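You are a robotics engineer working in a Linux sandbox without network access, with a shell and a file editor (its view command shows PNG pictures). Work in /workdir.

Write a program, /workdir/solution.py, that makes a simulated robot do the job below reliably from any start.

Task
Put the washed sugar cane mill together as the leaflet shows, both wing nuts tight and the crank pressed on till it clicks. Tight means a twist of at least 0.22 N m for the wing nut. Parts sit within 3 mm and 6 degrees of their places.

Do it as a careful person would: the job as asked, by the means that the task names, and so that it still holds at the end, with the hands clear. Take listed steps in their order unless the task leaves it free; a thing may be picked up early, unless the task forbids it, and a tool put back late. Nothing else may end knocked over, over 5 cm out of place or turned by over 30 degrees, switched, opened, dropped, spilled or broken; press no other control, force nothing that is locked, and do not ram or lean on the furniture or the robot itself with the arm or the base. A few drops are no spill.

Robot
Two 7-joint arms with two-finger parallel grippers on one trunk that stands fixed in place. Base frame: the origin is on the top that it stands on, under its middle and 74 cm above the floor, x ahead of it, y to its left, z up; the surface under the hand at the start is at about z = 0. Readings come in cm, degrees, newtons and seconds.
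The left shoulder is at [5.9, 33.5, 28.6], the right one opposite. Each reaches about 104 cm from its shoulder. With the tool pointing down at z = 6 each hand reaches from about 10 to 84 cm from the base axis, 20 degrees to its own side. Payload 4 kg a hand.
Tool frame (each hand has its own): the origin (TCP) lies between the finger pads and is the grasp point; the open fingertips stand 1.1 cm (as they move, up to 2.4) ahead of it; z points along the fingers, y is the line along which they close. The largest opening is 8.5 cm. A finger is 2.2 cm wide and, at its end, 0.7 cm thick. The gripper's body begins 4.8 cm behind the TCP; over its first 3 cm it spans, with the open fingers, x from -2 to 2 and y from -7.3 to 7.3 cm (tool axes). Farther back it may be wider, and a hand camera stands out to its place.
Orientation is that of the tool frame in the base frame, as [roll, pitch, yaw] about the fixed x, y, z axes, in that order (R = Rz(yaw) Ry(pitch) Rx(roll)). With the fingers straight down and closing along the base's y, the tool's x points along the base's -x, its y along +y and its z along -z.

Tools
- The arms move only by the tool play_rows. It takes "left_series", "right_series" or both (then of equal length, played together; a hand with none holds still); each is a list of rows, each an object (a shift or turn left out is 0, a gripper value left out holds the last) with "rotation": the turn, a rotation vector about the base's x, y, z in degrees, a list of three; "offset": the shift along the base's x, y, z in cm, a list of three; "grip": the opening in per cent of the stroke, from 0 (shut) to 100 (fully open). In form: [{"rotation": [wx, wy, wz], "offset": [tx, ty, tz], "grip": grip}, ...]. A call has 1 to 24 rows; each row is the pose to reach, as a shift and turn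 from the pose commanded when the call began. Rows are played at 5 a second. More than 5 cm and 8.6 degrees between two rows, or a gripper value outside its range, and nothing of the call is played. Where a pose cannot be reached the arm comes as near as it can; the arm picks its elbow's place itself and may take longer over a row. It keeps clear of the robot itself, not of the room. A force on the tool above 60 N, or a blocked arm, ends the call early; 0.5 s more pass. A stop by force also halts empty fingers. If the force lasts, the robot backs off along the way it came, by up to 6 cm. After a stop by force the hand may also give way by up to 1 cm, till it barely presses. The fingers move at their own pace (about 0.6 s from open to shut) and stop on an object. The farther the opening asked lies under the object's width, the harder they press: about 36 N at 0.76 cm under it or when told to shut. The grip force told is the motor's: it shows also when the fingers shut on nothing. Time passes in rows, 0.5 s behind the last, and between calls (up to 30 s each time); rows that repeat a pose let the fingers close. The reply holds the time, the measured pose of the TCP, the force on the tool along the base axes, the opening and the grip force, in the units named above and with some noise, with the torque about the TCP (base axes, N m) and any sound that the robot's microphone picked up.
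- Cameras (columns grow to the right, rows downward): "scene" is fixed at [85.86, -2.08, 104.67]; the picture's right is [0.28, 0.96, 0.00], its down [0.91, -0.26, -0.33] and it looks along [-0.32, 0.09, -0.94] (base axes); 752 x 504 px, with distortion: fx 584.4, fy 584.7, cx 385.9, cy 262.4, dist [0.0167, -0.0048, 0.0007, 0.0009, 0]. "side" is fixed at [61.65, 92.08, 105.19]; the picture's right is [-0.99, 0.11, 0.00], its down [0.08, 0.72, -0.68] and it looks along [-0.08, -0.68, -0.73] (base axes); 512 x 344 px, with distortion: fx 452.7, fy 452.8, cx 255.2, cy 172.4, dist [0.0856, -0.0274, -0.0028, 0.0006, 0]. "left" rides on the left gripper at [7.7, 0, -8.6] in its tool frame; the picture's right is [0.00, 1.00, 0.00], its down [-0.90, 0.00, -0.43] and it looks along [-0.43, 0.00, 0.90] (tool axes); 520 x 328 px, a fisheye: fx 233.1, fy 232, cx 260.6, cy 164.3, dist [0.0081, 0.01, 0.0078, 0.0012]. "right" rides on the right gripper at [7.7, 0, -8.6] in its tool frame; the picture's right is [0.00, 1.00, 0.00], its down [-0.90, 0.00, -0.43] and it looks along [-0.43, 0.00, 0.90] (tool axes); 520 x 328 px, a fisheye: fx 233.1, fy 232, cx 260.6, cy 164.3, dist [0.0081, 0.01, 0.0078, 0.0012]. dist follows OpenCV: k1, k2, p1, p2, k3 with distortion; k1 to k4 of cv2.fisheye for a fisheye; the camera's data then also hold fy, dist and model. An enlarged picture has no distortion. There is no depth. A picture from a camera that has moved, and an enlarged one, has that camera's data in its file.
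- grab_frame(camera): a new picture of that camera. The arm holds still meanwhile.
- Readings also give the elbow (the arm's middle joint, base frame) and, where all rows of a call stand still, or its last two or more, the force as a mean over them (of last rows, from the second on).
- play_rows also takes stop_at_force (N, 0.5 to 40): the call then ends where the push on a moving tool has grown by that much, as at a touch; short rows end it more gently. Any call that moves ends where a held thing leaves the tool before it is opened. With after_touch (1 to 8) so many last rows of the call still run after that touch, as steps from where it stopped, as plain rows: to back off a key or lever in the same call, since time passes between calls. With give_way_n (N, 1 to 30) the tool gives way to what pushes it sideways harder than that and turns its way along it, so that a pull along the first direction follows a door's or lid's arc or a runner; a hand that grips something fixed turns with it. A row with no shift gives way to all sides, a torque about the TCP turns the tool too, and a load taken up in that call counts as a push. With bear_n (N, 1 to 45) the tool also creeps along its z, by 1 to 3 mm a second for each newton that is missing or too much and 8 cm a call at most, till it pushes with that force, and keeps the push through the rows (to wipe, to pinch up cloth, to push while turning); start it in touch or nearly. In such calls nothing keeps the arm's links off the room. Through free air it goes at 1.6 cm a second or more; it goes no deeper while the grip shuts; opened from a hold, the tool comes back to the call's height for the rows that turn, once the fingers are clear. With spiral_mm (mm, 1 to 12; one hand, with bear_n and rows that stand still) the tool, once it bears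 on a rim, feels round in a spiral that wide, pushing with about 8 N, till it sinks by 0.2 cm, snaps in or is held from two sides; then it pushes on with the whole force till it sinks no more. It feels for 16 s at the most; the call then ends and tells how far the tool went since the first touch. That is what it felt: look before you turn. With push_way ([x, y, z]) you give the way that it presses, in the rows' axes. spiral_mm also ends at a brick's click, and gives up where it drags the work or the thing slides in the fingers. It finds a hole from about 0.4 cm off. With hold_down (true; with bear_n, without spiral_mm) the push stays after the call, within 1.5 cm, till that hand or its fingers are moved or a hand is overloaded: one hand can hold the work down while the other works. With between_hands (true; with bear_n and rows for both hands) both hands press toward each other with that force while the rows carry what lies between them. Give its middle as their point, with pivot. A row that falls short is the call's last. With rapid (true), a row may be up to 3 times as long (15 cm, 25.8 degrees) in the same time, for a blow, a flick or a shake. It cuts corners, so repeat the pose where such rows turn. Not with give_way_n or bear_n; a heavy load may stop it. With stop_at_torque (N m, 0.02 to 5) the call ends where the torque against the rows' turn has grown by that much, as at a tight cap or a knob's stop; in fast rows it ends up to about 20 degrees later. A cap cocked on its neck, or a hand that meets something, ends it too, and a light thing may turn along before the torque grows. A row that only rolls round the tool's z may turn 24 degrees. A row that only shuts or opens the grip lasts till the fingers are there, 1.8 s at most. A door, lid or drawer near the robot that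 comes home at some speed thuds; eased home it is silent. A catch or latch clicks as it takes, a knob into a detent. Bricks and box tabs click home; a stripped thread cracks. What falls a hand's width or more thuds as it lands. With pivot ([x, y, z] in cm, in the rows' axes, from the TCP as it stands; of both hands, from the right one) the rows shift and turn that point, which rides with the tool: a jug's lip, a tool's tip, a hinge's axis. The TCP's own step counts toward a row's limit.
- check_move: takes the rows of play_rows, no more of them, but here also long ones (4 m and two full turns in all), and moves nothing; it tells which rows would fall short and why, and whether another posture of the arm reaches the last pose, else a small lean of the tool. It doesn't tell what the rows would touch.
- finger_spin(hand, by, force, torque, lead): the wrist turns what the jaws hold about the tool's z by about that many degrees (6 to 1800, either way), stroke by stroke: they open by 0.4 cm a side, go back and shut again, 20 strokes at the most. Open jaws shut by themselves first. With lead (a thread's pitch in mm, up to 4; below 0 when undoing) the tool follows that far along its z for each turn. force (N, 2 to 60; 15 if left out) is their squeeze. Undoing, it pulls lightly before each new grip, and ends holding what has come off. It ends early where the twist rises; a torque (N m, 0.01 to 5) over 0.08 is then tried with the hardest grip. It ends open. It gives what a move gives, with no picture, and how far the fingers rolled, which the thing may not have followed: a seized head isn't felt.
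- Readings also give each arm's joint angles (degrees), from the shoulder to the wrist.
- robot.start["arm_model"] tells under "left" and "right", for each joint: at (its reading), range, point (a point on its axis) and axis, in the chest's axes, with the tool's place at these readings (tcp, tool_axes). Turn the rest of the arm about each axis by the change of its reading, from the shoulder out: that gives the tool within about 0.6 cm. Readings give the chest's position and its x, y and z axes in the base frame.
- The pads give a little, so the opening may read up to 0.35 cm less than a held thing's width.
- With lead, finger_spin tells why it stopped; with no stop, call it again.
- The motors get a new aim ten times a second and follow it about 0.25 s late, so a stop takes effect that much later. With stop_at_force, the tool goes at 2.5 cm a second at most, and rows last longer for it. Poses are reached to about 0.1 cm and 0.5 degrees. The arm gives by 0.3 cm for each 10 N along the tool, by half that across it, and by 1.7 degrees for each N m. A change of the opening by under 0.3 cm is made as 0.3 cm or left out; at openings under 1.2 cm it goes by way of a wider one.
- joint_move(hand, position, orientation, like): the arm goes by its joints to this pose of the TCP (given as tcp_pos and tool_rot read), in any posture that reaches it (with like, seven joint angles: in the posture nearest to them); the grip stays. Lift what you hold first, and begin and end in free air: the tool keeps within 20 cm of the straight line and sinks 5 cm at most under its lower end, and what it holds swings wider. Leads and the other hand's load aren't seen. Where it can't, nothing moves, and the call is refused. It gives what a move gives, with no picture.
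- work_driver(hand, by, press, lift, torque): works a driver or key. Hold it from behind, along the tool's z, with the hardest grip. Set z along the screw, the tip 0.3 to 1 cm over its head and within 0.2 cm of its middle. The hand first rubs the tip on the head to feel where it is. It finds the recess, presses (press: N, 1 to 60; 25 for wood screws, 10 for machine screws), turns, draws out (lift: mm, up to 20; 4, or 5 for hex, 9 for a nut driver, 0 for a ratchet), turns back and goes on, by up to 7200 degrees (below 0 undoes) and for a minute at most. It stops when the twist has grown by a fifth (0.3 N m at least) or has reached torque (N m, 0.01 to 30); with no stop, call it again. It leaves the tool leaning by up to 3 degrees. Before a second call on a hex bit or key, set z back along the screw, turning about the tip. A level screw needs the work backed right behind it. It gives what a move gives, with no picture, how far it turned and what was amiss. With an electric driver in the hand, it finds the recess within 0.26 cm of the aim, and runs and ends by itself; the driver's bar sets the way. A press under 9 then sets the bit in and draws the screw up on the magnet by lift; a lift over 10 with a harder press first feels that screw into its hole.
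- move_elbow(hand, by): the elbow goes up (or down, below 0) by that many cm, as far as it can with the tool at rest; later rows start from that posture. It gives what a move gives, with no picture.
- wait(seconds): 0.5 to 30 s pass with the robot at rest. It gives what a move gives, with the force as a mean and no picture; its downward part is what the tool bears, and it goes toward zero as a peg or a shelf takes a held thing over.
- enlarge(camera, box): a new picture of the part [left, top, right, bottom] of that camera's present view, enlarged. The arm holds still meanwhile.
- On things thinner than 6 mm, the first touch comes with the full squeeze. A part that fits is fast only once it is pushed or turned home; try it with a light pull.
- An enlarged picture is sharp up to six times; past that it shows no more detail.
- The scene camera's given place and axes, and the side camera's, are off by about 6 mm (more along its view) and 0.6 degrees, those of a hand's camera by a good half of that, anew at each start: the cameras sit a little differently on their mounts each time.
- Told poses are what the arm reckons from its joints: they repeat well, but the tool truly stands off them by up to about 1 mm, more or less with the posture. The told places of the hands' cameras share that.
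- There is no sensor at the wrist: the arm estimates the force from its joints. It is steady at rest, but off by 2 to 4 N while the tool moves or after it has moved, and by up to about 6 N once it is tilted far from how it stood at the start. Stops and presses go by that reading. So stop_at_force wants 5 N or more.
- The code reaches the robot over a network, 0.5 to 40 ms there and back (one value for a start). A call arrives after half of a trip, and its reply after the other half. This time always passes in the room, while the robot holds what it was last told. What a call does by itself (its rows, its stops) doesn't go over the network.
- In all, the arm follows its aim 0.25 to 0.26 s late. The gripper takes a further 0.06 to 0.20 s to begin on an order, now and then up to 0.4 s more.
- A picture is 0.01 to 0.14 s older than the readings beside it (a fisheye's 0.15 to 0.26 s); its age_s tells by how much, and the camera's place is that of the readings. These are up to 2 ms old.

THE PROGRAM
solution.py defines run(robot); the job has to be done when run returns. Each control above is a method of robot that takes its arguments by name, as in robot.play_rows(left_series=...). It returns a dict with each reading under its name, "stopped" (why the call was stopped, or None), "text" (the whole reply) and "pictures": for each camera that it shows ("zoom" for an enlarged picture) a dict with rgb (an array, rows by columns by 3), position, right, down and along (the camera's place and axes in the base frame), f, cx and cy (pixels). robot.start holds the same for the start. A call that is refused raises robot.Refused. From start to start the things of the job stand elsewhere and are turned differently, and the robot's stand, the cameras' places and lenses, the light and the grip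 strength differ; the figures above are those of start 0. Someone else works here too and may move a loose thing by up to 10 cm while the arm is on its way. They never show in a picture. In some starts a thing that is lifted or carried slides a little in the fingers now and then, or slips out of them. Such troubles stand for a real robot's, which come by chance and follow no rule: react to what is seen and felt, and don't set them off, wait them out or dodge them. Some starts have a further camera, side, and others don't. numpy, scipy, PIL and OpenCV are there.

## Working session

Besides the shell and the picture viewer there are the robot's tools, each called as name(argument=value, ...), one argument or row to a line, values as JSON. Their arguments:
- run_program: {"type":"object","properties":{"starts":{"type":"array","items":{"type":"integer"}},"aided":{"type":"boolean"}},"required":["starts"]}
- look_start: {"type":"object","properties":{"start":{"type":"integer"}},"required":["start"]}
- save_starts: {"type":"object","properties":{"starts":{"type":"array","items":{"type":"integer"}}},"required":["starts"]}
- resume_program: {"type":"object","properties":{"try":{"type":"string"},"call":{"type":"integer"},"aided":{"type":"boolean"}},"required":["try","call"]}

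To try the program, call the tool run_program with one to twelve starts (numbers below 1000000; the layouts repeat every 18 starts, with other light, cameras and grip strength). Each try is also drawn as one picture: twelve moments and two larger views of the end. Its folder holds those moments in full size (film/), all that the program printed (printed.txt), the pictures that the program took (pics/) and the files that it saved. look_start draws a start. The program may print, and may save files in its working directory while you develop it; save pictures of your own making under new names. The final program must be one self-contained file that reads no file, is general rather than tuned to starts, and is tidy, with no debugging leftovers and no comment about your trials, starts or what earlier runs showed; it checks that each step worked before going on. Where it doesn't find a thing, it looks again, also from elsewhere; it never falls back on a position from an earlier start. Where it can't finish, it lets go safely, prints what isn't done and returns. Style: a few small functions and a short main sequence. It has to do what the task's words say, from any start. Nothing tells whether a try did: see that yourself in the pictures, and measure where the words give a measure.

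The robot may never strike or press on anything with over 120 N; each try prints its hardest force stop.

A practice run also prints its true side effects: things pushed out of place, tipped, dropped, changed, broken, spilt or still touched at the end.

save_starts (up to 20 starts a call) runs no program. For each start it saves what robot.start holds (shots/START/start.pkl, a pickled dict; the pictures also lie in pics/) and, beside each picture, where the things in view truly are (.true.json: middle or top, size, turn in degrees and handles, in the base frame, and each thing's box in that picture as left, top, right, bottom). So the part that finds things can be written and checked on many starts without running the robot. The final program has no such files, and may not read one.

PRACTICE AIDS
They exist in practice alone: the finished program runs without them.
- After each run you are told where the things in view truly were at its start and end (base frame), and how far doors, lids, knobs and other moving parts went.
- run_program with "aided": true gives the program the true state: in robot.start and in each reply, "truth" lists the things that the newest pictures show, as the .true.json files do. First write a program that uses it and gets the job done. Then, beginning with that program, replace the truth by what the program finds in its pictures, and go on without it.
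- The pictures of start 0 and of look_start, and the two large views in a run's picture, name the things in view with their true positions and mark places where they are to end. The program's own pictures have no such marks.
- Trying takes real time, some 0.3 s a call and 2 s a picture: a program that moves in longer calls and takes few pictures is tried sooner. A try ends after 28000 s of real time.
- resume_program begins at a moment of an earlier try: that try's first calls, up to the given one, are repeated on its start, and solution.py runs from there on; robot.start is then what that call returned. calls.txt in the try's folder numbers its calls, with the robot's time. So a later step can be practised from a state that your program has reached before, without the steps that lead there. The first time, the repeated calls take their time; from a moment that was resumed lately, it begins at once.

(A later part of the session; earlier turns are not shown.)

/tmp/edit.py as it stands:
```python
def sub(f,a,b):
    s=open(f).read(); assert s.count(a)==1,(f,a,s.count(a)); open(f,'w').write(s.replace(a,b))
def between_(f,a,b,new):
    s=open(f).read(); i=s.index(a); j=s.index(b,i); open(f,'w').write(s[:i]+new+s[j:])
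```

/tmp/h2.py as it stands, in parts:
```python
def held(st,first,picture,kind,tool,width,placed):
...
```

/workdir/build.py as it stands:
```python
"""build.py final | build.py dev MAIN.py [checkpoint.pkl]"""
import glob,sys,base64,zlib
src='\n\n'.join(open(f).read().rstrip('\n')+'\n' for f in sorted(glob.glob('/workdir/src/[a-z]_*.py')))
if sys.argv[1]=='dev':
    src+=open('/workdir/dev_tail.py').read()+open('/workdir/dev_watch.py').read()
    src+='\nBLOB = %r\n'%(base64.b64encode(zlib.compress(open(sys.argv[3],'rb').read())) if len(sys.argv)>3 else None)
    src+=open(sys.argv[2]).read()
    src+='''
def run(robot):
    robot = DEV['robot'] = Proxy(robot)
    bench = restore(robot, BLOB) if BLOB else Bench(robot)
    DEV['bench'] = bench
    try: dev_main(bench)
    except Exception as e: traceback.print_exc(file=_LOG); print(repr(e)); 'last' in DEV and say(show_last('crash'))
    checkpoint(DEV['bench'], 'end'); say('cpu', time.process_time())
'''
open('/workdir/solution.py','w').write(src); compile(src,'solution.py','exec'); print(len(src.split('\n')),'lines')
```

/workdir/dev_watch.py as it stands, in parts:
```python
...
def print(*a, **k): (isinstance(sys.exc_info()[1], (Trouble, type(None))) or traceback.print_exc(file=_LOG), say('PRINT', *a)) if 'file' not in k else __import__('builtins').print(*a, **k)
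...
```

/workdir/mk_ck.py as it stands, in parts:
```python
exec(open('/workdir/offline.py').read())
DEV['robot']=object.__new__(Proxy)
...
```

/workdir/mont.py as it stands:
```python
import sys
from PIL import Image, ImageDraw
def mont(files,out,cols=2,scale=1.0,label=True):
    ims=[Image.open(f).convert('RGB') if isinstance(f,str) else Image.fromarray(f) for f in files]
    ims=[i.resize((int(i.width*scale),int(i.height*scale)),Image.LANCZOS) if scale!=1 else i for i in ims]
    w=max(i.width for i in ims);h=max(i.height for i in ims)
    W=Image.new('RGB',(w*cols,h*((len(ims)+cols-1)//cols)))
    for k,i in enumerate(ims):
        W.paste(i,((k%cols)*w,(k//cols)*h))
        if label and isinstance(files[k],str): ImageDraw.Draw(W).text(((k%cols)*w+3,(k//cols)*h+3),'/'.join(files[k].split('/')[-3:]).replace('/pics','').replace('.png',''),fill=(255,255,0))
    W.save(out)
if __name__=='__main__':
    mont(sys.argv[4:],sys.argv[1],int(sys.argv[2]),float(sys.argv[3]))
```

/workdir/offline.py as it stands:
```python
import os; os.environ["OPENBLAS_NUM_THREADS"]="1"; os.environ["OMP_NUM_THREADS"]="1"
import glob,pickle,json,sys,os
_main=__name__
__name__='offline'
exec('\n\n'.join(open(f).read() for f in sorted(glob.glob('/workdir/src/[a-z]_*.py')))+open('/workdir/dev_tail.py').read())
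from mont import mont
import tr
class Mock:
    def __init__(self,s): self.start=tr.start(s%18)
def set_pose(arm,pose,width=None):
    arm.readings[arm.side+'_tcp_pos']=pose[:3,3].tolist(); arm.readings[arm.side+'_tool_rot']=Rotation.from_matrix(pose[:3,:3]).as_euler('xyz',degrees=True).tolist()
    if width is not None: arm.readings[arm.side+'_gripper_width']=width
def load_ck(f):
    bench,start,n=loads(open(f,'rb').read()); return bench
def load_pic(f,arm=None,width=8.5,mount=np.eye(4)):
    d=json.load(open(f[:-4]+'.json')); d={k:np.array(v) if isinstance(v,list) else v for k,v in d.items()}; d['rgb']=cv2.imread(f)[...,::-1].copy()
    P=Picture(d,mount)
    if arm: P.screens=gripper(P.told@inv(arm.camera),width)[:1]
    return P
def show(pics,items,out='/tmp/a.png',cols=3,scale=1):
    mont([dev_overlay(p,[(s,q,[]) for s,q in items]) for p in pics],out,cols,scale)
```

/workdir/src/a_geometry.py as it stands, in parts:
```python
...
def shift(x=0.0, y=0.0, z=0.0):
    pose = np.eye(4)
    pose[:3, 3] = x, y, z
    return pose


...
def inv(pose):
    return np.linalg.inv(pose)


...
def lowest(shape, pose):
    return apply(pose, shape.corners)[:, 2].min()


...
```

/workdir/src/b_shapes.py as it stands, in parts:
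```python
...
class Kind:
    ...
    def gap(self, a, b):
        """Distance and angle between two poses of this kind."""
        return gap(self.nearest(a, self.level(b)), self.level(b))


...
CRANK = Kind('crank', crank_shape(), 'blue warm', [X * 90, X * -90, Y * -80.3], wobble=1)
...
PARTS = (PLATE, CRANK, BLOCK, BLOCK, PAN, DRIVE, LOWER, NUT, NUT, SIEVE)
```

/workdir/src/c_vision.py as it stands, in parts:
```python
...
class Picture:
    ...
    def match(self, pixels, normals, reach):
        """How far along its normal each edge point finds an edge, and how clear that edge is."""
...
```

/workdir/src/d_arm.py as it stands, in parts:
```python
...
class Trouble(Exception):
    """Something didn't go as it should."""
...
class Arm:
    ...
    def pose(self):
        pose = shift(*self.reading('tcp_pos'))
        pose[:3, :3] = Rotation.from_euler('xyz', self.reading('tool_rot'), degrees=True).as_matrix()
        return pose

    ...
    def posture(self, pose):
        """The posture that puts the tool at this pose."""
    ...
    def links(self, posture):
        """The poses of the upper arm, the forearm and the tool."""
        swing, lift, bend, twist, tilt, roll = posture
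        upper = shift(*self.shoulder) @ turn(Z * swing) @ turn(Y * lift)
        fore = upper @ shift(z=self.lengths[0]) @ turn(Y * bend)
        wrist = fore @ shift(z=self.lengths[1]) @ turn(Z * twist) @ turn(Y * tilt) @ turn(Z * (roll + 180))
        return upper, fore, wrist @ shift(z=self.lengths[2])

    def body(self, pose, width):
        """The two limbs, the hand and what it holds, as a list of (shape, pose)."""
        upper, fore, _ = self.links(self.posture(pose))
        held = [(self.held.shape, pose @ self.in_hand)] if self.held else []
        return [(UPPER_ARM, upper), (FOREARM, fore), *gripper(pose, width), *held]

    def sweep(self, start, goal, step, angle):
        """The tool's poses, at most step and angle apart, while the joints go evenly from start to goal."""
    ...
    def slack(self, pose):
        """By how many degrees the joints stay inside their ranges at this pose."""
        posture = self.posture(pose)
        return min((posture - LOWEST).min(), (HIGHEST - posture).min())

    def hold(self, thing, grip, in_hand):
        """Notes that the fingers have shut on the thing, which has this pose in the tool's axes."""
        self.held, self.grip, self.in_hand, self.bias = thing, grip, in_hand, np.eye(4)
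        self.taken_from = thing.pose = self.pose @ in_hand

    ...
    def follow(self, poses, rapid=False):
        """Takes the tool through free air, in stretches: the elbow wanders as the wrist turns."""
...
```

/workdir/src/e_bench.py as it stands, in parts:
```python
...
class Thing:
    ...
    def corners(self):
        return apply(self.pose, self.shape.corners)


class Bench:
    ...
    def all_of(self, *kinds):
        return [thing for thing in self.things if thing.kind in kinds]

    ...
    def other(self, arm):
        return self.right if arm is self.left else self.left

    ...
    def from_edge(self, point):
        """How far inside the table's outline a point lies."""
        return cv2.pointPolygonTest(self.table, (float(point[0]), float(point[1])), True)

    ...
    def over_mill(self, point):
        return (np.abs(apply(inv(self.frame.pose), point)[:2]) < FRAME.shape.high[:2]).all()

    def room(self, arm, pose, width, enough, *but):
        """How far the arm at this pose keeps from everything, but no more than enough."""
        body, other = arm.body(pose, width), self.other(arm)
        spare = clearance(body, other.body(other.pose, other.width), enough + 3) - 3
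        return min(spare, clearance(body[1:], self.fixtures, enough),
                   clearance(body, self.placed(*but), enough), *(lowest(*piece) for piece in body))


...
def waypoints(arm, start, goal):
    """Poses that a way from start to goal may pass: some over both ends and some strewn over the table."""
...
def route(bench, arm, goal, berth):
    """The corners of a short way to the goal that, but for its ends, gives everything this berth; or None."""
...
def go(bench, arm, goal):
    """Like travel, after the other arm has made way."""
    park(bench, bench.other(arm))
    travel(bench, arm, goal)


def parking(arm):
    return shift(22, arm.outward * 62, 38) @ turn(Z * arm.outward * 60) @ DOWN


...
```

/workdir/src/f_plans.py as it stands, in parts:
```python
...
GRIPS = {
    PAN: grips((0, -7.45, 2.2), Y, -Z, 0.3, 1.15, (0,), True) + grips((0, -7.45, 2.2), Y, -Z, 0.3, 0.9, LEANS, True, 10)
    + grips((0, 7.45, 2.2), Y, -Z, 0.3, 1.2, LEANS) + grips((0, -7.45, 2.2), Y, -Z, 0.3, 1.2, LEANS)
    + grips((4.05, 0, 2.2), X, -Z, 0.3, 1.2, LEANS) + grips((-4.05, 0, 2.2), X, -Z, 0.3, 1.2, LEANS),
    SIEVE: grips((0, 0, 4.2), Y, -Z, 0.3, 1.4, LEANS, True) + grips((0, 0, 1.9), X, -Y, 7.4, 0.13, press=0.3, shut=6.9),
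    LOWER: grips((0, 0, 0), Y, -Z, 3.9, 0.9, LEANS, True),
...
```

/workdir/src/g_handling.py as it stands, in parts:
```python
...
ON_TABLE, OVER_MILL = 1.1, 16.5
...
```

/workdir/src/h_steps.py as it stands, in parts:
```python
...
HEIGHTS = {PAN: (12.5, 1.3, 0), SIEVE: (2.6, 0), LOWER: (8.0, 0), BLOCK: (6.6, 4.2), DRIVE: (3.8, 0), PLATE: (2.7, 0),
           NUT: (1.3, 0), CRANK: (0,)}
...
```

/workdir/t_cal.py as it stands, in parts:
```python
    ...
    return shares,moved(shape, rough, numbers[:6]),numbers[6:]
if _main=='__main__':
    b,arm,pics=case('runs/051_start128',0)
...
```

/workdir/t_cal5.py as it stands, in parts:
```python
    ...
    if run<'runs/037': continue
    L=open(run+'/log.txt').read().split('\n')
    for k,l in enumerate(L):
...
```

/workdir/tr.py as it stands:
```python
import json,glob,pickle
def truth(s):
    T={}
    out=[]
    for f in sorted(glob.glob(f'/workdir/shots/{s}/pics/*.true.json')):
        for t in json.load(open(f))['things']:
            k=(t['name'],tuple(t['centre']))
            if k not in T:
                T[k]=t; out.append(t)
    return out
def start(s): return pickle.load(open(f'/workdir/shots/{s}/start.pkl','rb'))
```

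```bash
cd /workdir && cat > /tmp/rt.py <<'E'
exec(open('/workdir/offline.py').read())
import re,time
def cases(pattern):
    for d in sorted(glob.glob(pattern)):
        cks=sorted(glob.glob(d+'/ck_*.pkl'))
        for l in open(d+'/log.txt'):
            m=re.match(r'\[(\d+).*plan (.*) (left|right) grip (\d+) final (\w+) pick (\[.*?\]) put (\[.*?\])',l)
            if not m: continue
            n=int(m.group(1)); ck=[c for c in cks if int(os.path.basename(c).split('_')[1])<=n]
            if not ck: continue
            b=load_ck(ck[-1]); arm=getattr(b,m.group(3))
            kind=[k for k in PARTS if k.name==m.group(2)][0]
            if int(m.group(4))>=len(GRIPS[kind]): continue
            grip=GRIPS[kind][int(m.group(4))]
            pick,put=(arm.links(np.array(eval(m.group(k)),float))[2] for k in (6,7))
            if put[2,3]<-100 or arm.slack(put)<0: continue
            loose=[t for t in b.all_of(kind) if t.seat is None]
            if not loose: continue
            thing=min(loose,key=lambda t:np.linalg.norm(t.middle-pick[:3,3]))
            o=b.other(arm); set_pose(o,parking(o),8.5); o.held=None
            set_pose(arm,pick,grip.width); arm.hold(thing,grip,inv(grip.pose)); set_pose(arm,shift(z=3)@pick)
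            if m.group(5)=='True' and b.over_mill(put[:3,3]) or kind is CRANK and m.group(5)=='True':
                tool=shift(z=HEIGHTS[kind][0]-HEIGHTS[kind][-1])@put
                rise = OVER_MILL - min(lowest(*piece) for piece in arm.body(tool, arm.width))
                while rise > 1 and arm.slack(shift(z=rise) @ tool) < 3: rise -= 1
                goal=shift(z=max(rise,1))@tool
            else: goal=shift(z=2)@put
            yield d[14:]+f':{n}',b,arm,goal
def stats(b,arm,corners):
    way=[corners[0]]+[p for a,c in zip(corners,corners[1:]) for p in arm.sweep(a,c,3.5,7)]
    e=[b.from_edge(p[:3,3]) for p in way]; z=[p[2,3] for p in way]
    return dict(n=len(way),e0=round(e[0]),e1=round(e[-1]),emin=round(min(e)),zmax=round(max(z)),z1=round(z[-1]))
if _main=='__main__':
    for name,b,arm,goal in cases(sys.argv[1]):
        t=time.time()
        c=find_way(b,arm,goal) if 'find_way' in globals() else route(b,arm,goal,2.5) or route(b,arm,goal,1.2)
        print(name,arm.held.kind.name.replace(' ','_'),arm.side,round(time.time()-t,1),*([f'{k} {v}' for k,v in stats(b,arm,c).items()] if c else ['NONE']),flush=True)
E
(timeout 280 python3 /tmp/rt.py '/workdir/runs/060_start*' > /tmp/rt_old_a.txt 2>&1 &) ; timeout 280 python3 /tmp/rt.py '/workdir/runs/058_start*' > /tmp/rt_old_b.txt 2>&1; sleep 5; wc -l /tmp/rt_old_*.txt; cat /tmp/rt_old_?.txt | awk '{m=($8<$10?$8:$10); if (m>12) m=12; if ($12<m-1 || $14>36 || $5=="NONE") print}'
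```

```text
  137 /tmp/rt_old_a.txt
  135 /tmp/rt_old_b.txt
  272 total
060_start159:295 drive_roller left 0.4 n 20 e0 30 e1 24 emin 24 zmax 37 z1 20
060_start160:79 juice_pan right 0.4 n 24 e0 19 e1 13 emin 9 zmax 35 z1 20
060_start161:90 juice_pan right 0.3 n 21 e0 12 e1 11 emin 7 zmax 35 z1 20
060_start161:115 juice_pan right 0.5 n 19 e0 12 e1 11 emin 9 zmax 24 z1 20
060_start161:655 wing_nut right 1.2 n 31 e0 17 e1 27 emin -4 zmax 22 z1 5
060_start162:372 wing_nut right 0.5 n 36 e0 9 e1 27 emin 7 zmax 15 z1 5
060_start162:529 wing_nut right 0.5 n 39 e0 13 e1 27 emin -1 zmax 29 z1 5
060_start166:94 juice_pan right 0.5 n 20 e0 15 e1 12 emin 9 zmax 35 z1 20
058_start136:105 juice_pan right 0.2 n 17 e0 12 e1 14 emin 10 zmax 24 z1 20
058_start136:190 lower_roller left 0.9 n 21 e0 24 e1 25 emin 24 zmax 37 z1 20
058_start136:598 wing_nut right 0.5 n 32 e0 12 e1 21 emin -4 zmax 22 z1 5
058_start137:512 wing_nut right 0.6 n 25 e0 15 e1 27 emin 10 zmax 19 z1 5
058_start137:579 wing_nut right 0.5 n 32 e0 19 e1 26 emin -4 zmax 22 z1 5
058_start138:163 lower_roller left 0.4 n 21 e0 25 e1 21 emin 21 zmax 37 z1 20
058_start138:264 drive_roller left 0.4 n 21 e0 31 e1 22 emin 22 zmax 37 z1 20
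058_start140:106 juice_pan right 0.4 n 31 e0 13 e1 15 emin 9 zmax 35 z1 20
058_start141:344 drive_roller left 0.4 n 20 e0 30 e1 23 emin 23 zmax 37 z1 20
058_start143:84 juice_pan right 0.5 n 19 e0 12 e1 11 emin 9 zmax 24 z1 20
058_start143:378 wing_nut left 1.7 n 34 e0 9 e1 34 emin 7 zmax 32 z1 5
058_start143:574 wing_nut right 1.1 n 31 e0 17 e1 27 emin -3 zmax 22 z1 5
058_start144:395 wing_nut left 1.1 n 35 e0 8 e1 30 emin 6 zmax 34 z1 5
058_start144:585 wing_nut right 0.5 n 39 e0 15 e1 24 emin -1 zmax 29 z1 5
```

```bash
cd /workdir && cat > /tmp/e2.py <<'E'
exec(open('/tmp/edit.py').read())
between_('src/e_bench.py', 'def route(bench', 'def go(bench', '''def shelter(bench, pose):
    """How far inside the table's edge a thing would come to rest if it fell from the tool and bounced outward."""
    return bench.from_edge(pose[:3, 3]) - 0.2 * pose[2, 3]


def route(bench, arm, goal, berth, inset):
    """The corners of a short way to the goal, or None. But for its ends, it gives everything this berth and has a
    shelter of inset."""
    ends = arm.pose, goal
    rooms = [min(bench.room(arm, end, arm.width, 1.5) - 0.4, 0.8) for end in ends]
    shelters = [shelter(bench, end) - 2 for end in ends]

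    def needed(pose, most, at_ends):
        return min(most, *(least + 0.12 * gap(pose, end)[0] for least, end in zip(at_ends, ends)))

    def sheltered(pose):
        return shelter(bench, pose) >= needed(pose, inset, shelters)

    def roomy(pose):
        margin = needed(pose, berth, rooms)
        return bench.room(arm, pose, arm.width, max(margin, 0) + 0.1) >= margin

    @functools.lru_cache(None)
    def free(a, b):
        way = arm.sweep(poses[a], poses[b], 2, 8)
        return all(map(sheltered, way)) and all(map(roomy, way))

    poses = [*ends, *filter(sheltered, waypoints(arm, *ends))]
    postures = np.array([arm.posture(pose) for pose in poses]) * [1, 1, 0.7, 0.5, 0.5, 0.2]
    lengths = np.linalg.norm(postures[:, None] - postures, axis=2) + 3
    for _ in range(400):
        previous, path = dijkstra(lengths, indices=1, return_predecessors=True)[1], [0]
        while path[-1] > 1 or len(path) == 1:
            path.append(previous[path[-1]])
        if path[-1] < 0:
            return None
        blocked = next((pair for pair in zip(path, path[1:]) if not free(*pair)), None)
        if blocked is None:
            return [poses[k] for k in path]
        lengths[blocked] = lengths[blocked[::-1]] = np.inf
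    return None


def find_way(bench, arm, goal):
    """The safest route to the goal that there is, or None. What the hand holds is to stay well over the table."""
    limits = [(2.5, 9), (2.5, 4), (1.2, 4)] * bool(arm.held) + [(2.5, -np.inf), (1.2, -np.inf)]
    return next(filter(None, (route(bench, arm, goal, *limit) for limit in limits)), None)


def travel(bench, arm, goal):
    """Takes the hand through free air to the goal."""
    corners = arm.slack(goal) > 0 and find_way(bench, arm, goal)
    if not corners:
        raise Trouble(f'the {arm.side} arm has no free way')
    step, angle = (3.5, 7.0) if arm.held else (6.0, 12.0)
    way = [pose for a, b in zip(corners, corners[1:]) for pose in (*arm.sweep(a, b, step, angle), b)]
    arm.follow(way, not arm.held)
    arm.follow([goal], not arm.held)


''')
E
python3 /tmp/e2.py; (timeout 500 python3 /tmp/rt.py '/workdir/runs/060_start*' > /tmp/rt_new_a.txt 2>&1 &) ; timeout 500 python3 /tmp/rt.py '/workdir/runs/058_start*' > /tmp/rt_new_b.txt 2>&1; sleep 8; wc -l /tmp/rt_new_*.txt; paste <(cat /tmp/rt_old_?.txt) <(cat /tmp/rt_new_?.txt) | awk '{m=($8<$10?$8:$10); if (m>12) m=12; if ($12<m-1 || $6!=$22 || $20>3) print $1,$2,$3,"e",$8,$10,"| t",$4,"n",$6,"emin",$12,"z",$14,"| t",$20,"n",$22,"emin",$28,"z",$30}'
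```

```text
  137 /tmp/rt_new_a.txt
  135 /tmp/rt_new_b.txt
  272 total
060_start151:545 wing_nut left e 11 21 | t 0.4 n 17 emin 10 z 24 | t 0.3 n 18 emin 11 z 20
060_start158:105 juice_pan right e 13 15 | t 0.4 n 28 emin 13 z 30 | t 0.7 n 35 emin 13 z 32
060_start159:80 juice_pan right e 20 13 | t 0.5 n 18 emin 11 z 30 | t 0.4 n 20 emin 13 z 24
060_start159:565 wing_nut right e 10 15 | t 0.3 n 15 emin 10 z 14 | t 0.4 n 17 emin 10 z 18
060_start160:79 juice_pan right e 19 13 | t 0.4 n 24 emin 9 z 35 | t 0.6 n 33 emin 13 z 30
060_start161:90 juice_pan right e 12 11 | t 0.3 n 21 emin 7 z 35 | t 0.7 n 48 emin 11 z 46
060_start161:115 juice_pan right e 12 11 | t 0.5 n 19 emin 9 z 24 | t 0.4 n 23 emin 11 z 35
060_start161:444 wing_nut left e 8 34 | t 1.7 n 34 emin 7 z 32 | t 0.8 n 35 emin 8 z 37
060_start161:655 wing_nut right e 17 27 | t 1.2 n 31 emin -4 z 22 | t 1.4 n 26 emin 16 z 32
060_start162:372 wing_nut right e 9 27 | t 0.5 n 36 emin 7 z 15 | t 1.8 n 50 emin 9 z 44
060_start162:529 wing_nut right e 13 27 | t 0.5 n 39 emin -1 z 29 | t 0.7 n 37 emin 13 z 32
060_start163:338 bearing_block right e 11 24 | t 0.4 n 17 emin 11 z 25 | t 0.3 n 18 emin 11 z 22
060_start163:374 drive_roller left e 28 25 | t 0.7 n 19 emin 13 z 29 | t 0.7 n 18 emin 25 z 33
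060_start164:121 juice_pan right e 19 13 | t 0.4 n 31 emin 13 z 30 | t 0.5 n 33 emin 13 z 24
060_start164:455 wing_nut left e 9 22 | t 0.3 n 9 emin 9 z 21 | t 0.3 n 10 emin 9 z 25
060_start164:589 wing_nut right e 8 11 | t 0.3 n 25 emin 8 z 14 | t 0.9 n 45 emin 8 z 44
060_start165:327 wing_nut right e 17 12 | t 0.3 n 14 emin 11 z 15 | t 0.3 n 15 emin 12 z 11
060_start166:94 juice_pan right e 15 12 | t 0.5 n 20 emin 9 z 35 | t 0.4 n 21 emin 12 z 29
060_start167:93 juice_pan right e 14 16 | t 0.3 n 19 emin 11 z 22 | t 0.5 n 21 emin 14 z 32
060_start167:284 drive_roller left e 29 26 | t 0.4 n 18 emin 13 z 29 | t 0.6 n 17 emin 23 z 32
060_start167:299 drive_roller left e 30 26 | t 0.4 n 18 emin 13 z 29 | t 0.5 n 15 emin 24 z 22
060_start167:750 crank left e 18 9 | t 0.6 n 24 emin 8 z 20 | t 0.5 n 22 emin 9 z 24
060_start167:787 crank left e 9 10 | t 0.8 n 26 emin 8 z 20 | t 0.5 n 33 emin 9 z 35
058_start136:105 juice_pan right e 12 14 | t 0.2 n 17 emin 10 z 24 | t 0.4 n 30 emin 12 z 37
058_start136:598 wing_nut right e 12 21 | t 0.5 n 32 emin -4 z 22 | t 1.6 n 41 emin 12 z 44
058_start137:512 wing_nut right e 15 27 | t 0.6 n 25 emin 10 z 19 | t 0.7 n 26 emin 11 z 15
058_start137:579 wing_nut right e 19 26 | t 0.5 n 32 emin -4 z 22 | t 1.0 n 33 emin 13 z 23
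058_start138:79 juice_pan right e 17 11 | t 0.4 n 17 emin 10 z 24 | t 0.3 n 18 emin 11 z 23
058_start138:567 wing_nut left e 11 21 | t 0.3 n 9 emin 11 z 20 | t 0.4 n 11 emin 11 z 24
058_start139:600 wing_nut left e 13 30 | t 0.5 n 14 emin 13 z 25 | t 0.4 n 17 emin 13 z 34
058_start140:106 juice_pan right e 13 15 | t 0.4 n 31 emin 9 z 35 | t 0.6 n 34 emin 13 z 32
058_start141:413 wing_nut right e 11 14 | t 0.3 n 20 emin 11 z 14 | t 0.3 n 22 emin 11 z 18
058_start143:84 juice_pan right e 12 11 | t 0.5 n 19 emin 9 z 24 | t 0.3 n 22 emin 11 z 36
058_start143:378 wing_nut left e 9 34 | t 1.7 n 34 emin 7 z 32 | t 0.8 n 35 emin 8 z 37
058_start143:574 wing_nut right e 17 27 | t 1.1 n 31 emin -3 z 22 | t 1.3 n 26 emin 16 z 32
058_start144:395 wing_nut left e 8 30 | t 1.1 n 35 emin 6 z 34 | t 0.6 n 30 emin 8 z 37
058_start144:585 wing_nut right e 15 24 | t 0.5 n 39 emin -1 z 29 | t 0.8 n 36 emin 14 z 32
058_start145:232 bearing_block right e 12 24 | t 0.4 n 17 emin 11 z 25 | t 0.3 n 18 emin 12 z 21
058_start145:269 drive_roller left e 29 26 | t 0.7 n 19 emin 13 z 29 | t 0.7 n 16 emin 25 z 24
058_start146:115 juice_pan right e 16 13 | t 0.5 n 31 emin 13 z 30 | t 0.5 n 33 emin 13 z 24
058_start146:592 wing_nut left e 11 22 | t 0.3 n 9 emin 11 z 21 | t 0.3 n 11 emin 11 z 25
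058_start146:723 wing_nut right e 9 11 | t 0.3 n 25 emin 8 z 14 | t 1.2 n 44 emin 9 z 44
058_start147:330 wing_nut right e 16 11 | t 0.2 n 14 emin 11 z 15 | t 0.3 n 15 emin 11 z 11
058_start147:762 crank left e 12 33 | t 0.5 n 14 emin 11 z 20 | t 0.5 n 20 emin 12 z 33
```

```bash
cd /workdir && cat > /tmp/e3.py <<'E'
exec(open('/tmp/edit.py').read())
f='src/e_bench.py'
sub(f,"shelter(bench, end) - 2 for","shelter(bench, end) - 3.5 for")
sub(f,"""    lengths = np.linalg.norm(postures[:, None] - postures, axis=2) + 3
""","""    drops = np.array([max(pose[2, 3] - 24, 0) for pose in poses]) * bool(arm.held)
    lengths = np.linalg.norm(postures[:, None] - postures, axis=2) + 3 + 2 * (drops[:, None] + drops)
""")
sub(f,"[(2.5, 9), (2.5, 4), (1.2, 4)]","[(2.5, 7), (2.5, 3), (1.2, 3)]")
sub(f,'''The corners of a short way to the goal, or None. But for its ends, it gives everything this berth and has a
    shelter of inset.''','''The corners of a short way to the goal, low if the hand holds something, or None. But for its ends, it gives
    everything this berth and has a shelter of inset.''')
E
python3 /tmp/e3.py; (timeout 500 python3 /tmp/rt.py '/workdir/runs/060_start*' > /tmp/rt_new_a.txt 2>&1 &) ; timeout 500 python3 /tmp/rt.py '/workdir/runs/058_start*' > /tmp/rt_new_b.txt 2>&1; sleep 8; wc -l /tmp/rt_new_*.txt; paste <(cat /tmp/rt_old_?.txt) <(cat /tmp/rt_new_?.txt) | awk '{m=($8<$10?$8:$10); if (m>12) m=12; if ($12<m-1 || ($6-$22)^2>9 || $20>3 || $30>34 || $28<m-1) print $1,$2,$3,"e",$8,$10,"| t",$4,"n",$6,"emin",$12,"z",$14,"| t",$20,"n",$22,"emin",$28,"z",$30}';  paste <(cat /tmp/rt_old_?.txt) <(cat /tmp/rt_new_?.txt) | awk '{a+=$6;b+=$22;c+=$14;d+=$30;e+=$4;f+=$20} END {print a/NR,b/NR,c/NR,d/NR,e/NR,f/NR}'
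```

```text
  137 /tmp/rt_new_a.txt
  135 /tmp/rt_new_b.txt
  272 total
060_start159:402 wing_nut left e 13 24 | t 0.5 n 18 emin 13 z 35 | t 0.5 n 14 emin 13 z 22
060_start160:79 juice_pan right e 19 13 | t 0.4 n 24 emin 9 z 35 | t 0.4 n 24 emin 12 z 23
060_start161:90 juice_pan right e 12 11 | t 0.3 n 21 emin 7 z 35 | t 0.3 n 29 emin 9 z 24
060_start161:115 juice_pan right e 12 11 | t 0.5 n 19 emin 9 z 24 | t 0.4 n 19 emin 10 z 24
060_start161:655 wing_nut right e 17 27 | t 1.2 n 31 emin -4 z 22 | t 2.2 n 29 emin 11 z 30
060_start162:372 wing_nut right e 9 27 | t 0.5 n 36 emin 7 z 15 | t 3.1 n 36 emin 9 z 32
060_start162:529 wing_nut right e 13 27 | t 0.5 n 39 emin -1 z 29 | t 0.7 n 38 emin 10 z 20
060_start165:259 drive_roller left e 33 27 | t 0.7 n 20 emin 27 z 34 | t 0.6 n 16 emin 27 z 22
060_start165:650 crank left e 12 33 | t 0.6 n 20 emin 12 z 33 | t 0.7 n 15 emin 12 z 22
060_start166:94 juice_pan right e 15 12 | t 0.5 n 20 emin 9 z 35 | t 0.4 n 18 emin 11 z 24
060_start167:93 juice_pan right e 14 16 | t 0.3 n 19 emin 11 z 22 | t 1.1 n 34 emin 14 z 24
058_start136:105 juice_pan right e 12 14 | t 0.2 n 17 emin 10 z 24 | t 0.3 n 20 emin 12 z 23
058_start136:346 drive_roller left e 32 25 | t 0.3 n 18 emin 25 z 34 | t 0.4 n 13 emin 25 z 20
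058_start136:598 wing_nut right e 12 21 | t 0.5 n 32 emin -4 z 22 | t 1.8 n 37 emin 11 z 32
058_start137:512 wing_nut right e 15 27 | t 0.6 n 25 emin 10 z 19 | t 0.6 n 25 emin 10 z 19
058_start137:579 wing_nut right e 19 26 | t 0.5 n 32 emin -4 z 22 | t 0.9 n 33 emin 13 z 23
058_start138:163 lower_roller left e 25 21 | t 0.4 n 21 emin 21 z 37 | t 0.5 n 17 emin 21 z 23
058_start138:264 drive_roller left e 31 22 | t 0.4 n 21 emin 22 z 37 | t 0.6 n 17 emin 22 z 23
058_start140:106 juice_pan right e 13 15 | t 0.4 n 31 emin 9 z 35 | t 0.7 n 31 emin 12 z 24
058_start141:463 wing_nut left e 13 24 | t 0.5 n 18 emin 13 z 35 | t 0.5 n 14 emin 13 z 22
058_start143:84 juice_pan right e 12 11 | t 0.5 n 19 emin 9 z 24 | t 0.4 n 19 emin 10 z 24
058_start143:378 wing_nut left e 9 34 | t 1.7 n 34 emin 7 z 32 | t 1.3 n 33 emin 8 z 19
058_start143:574 wing_nut right e 17 27 | t 1.1 n 31 emin -3 z 22 | t 1.9 n 29 emin 11 z 30
058_start144:395 wing_nut left e 8 30 | t 1.1 n 35 emin 6 z 34 | t 3.7 n 36 emin 8 z 29
058_start144:585 wing_nut right e 15 24 | t 0.5 n 39 emin -1 z 29 | t 0.6 n 37 emin 10 z 19
17.7978 17.7022 23.4485 21.5588 0.401838 0.4375
```

```bash
cd /workdir && python3 build.py final && grep -n '.\{121,\}' src/*.py; python3 -c "import solution" && cp solution.py old/solution_064.py && cp -r src old/src_064 && grep -n "^def shelter" -A62 solution.py
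```

```text
1990 lines
982:def shelter(bench, pose):
983-    """How far inside the table's edge a thing would come to rest if it fell from the tool and bounced outward."""
984-    return bench.from_edge(pose[:3, 3]) - 0.2 * pose[2, 3]
985-
986-
987-def route(bench, arm, goal, berth, inset):
988-    """The corners of a short way to the goal, low if the hand holds something, or None. But for its ends, it gives
989-    everything this berth and has a shelter of inset."""
990-    ends = arm.pose, goal
991-    rooms = [min(bench.room(arm, end, arm.width, 1.5) - 0.4, 0.8) for end in ends]
992-    shelters = [shelter(bench, end) - 3.5 for end in ends]
993-
994-    def needed(pose, most, at_ends):
995-        return min(most, *(least + 0.12 * gap(pose, end)[0] for least, end in zip(at_ends, ends)))
996-
997-    def sheltered(pose):
998-        return shelter(bench, pose) >= needed(pose, inset, shelters)
999-
1000-    def roomy(pose):
1001-        margin = needed(pose, berth, rooms)
1002-        return bench.room(arm, pose, arm.width, max(margin, 0) + 0.1) >= margin
1003-
1004-    @functools.lru_cache(None)
1005-    def free(a, b):
1006-        way = arm.sweep(poses[a], poses[b], 2, 8)
1007-        return all(map(sheltered, way)) and all(map(roomy, way))
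1008-
1009-    poses = [*ends, *filter(sheltered, waypoints(arm, *ends))]
1010-    postures = np.array([arm.posture(pose) for pose in poses]) * [1, 1, 0.7, 0.5, 0.5, 0.2]
1011-    drops = np.array([max(pose[2, 3] - 24, 0) for pose in poses]) * bool(arm.held)
1012-    lengths = np.linalg.norm(postures[:, None] - postures, axis=2) + 3 + 2 * (drops[:, None] + drops)
1013-    for _ in range(400):
1014-        previous, path = dijkstra(lengths, indices=1, return_predecessors=True)[1], [0]
1015-        while path[-1] > 1 or len(path) == 1:
1016-            path.append(previous[path[-1]])
1017-        if path[-1] < 0:
1018-            return None
1019-        blocked = next((pair for pair in zip(path, path[1:]) if not free(*pair)), None)
1020-        if blocked is None:
1021-            return [poses[k] for k in path]
1022-        lengths[blocked] = lengths[blocked[::-1]] = np.inf
1023-    return None
1024-
1025-
1026-def find_way(bench, arm, goal):
1027-    """The safest route to the goal that there is, or None. What the hand holds is to stay well over the table."""
1028-    limits = [(2.5, 7), (2.5, 3), (1.2, 3)] * bool(arm.held) + [(2.5, -np.inf), (1.2, -np.inf)]
1029-    return next(filter(None, (route(bench, arm, goal, *limit) for limit in limits)), None)
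1030-
1031-
1032-def travel(bench, arm, goal):
1033-    """Takes the hand through free air to the goal."""
1034-    corners = arm.slack(goal) > 0 and find_way(bench, arm, goal)
1035-    if not corners:
1036-        raise Trouble(f'the {arm.side} arm has no free way')
1037-    step, angle = (3.5, 7.0) if arm.held else (6.0, 12.0)
1038-    way = [pose for a, b in zip(corners, corners[1:]) for pose in (*arm.sweep(a, b, step, angle), b)]
1039-    arm.follow(way, not arm.held)
1040-    arm.follow([goal], not arm.held)
1041-
1042-
1043-def go(bench, arm, goal):
1044-    """Like travel, after the other arm has made way."""
```

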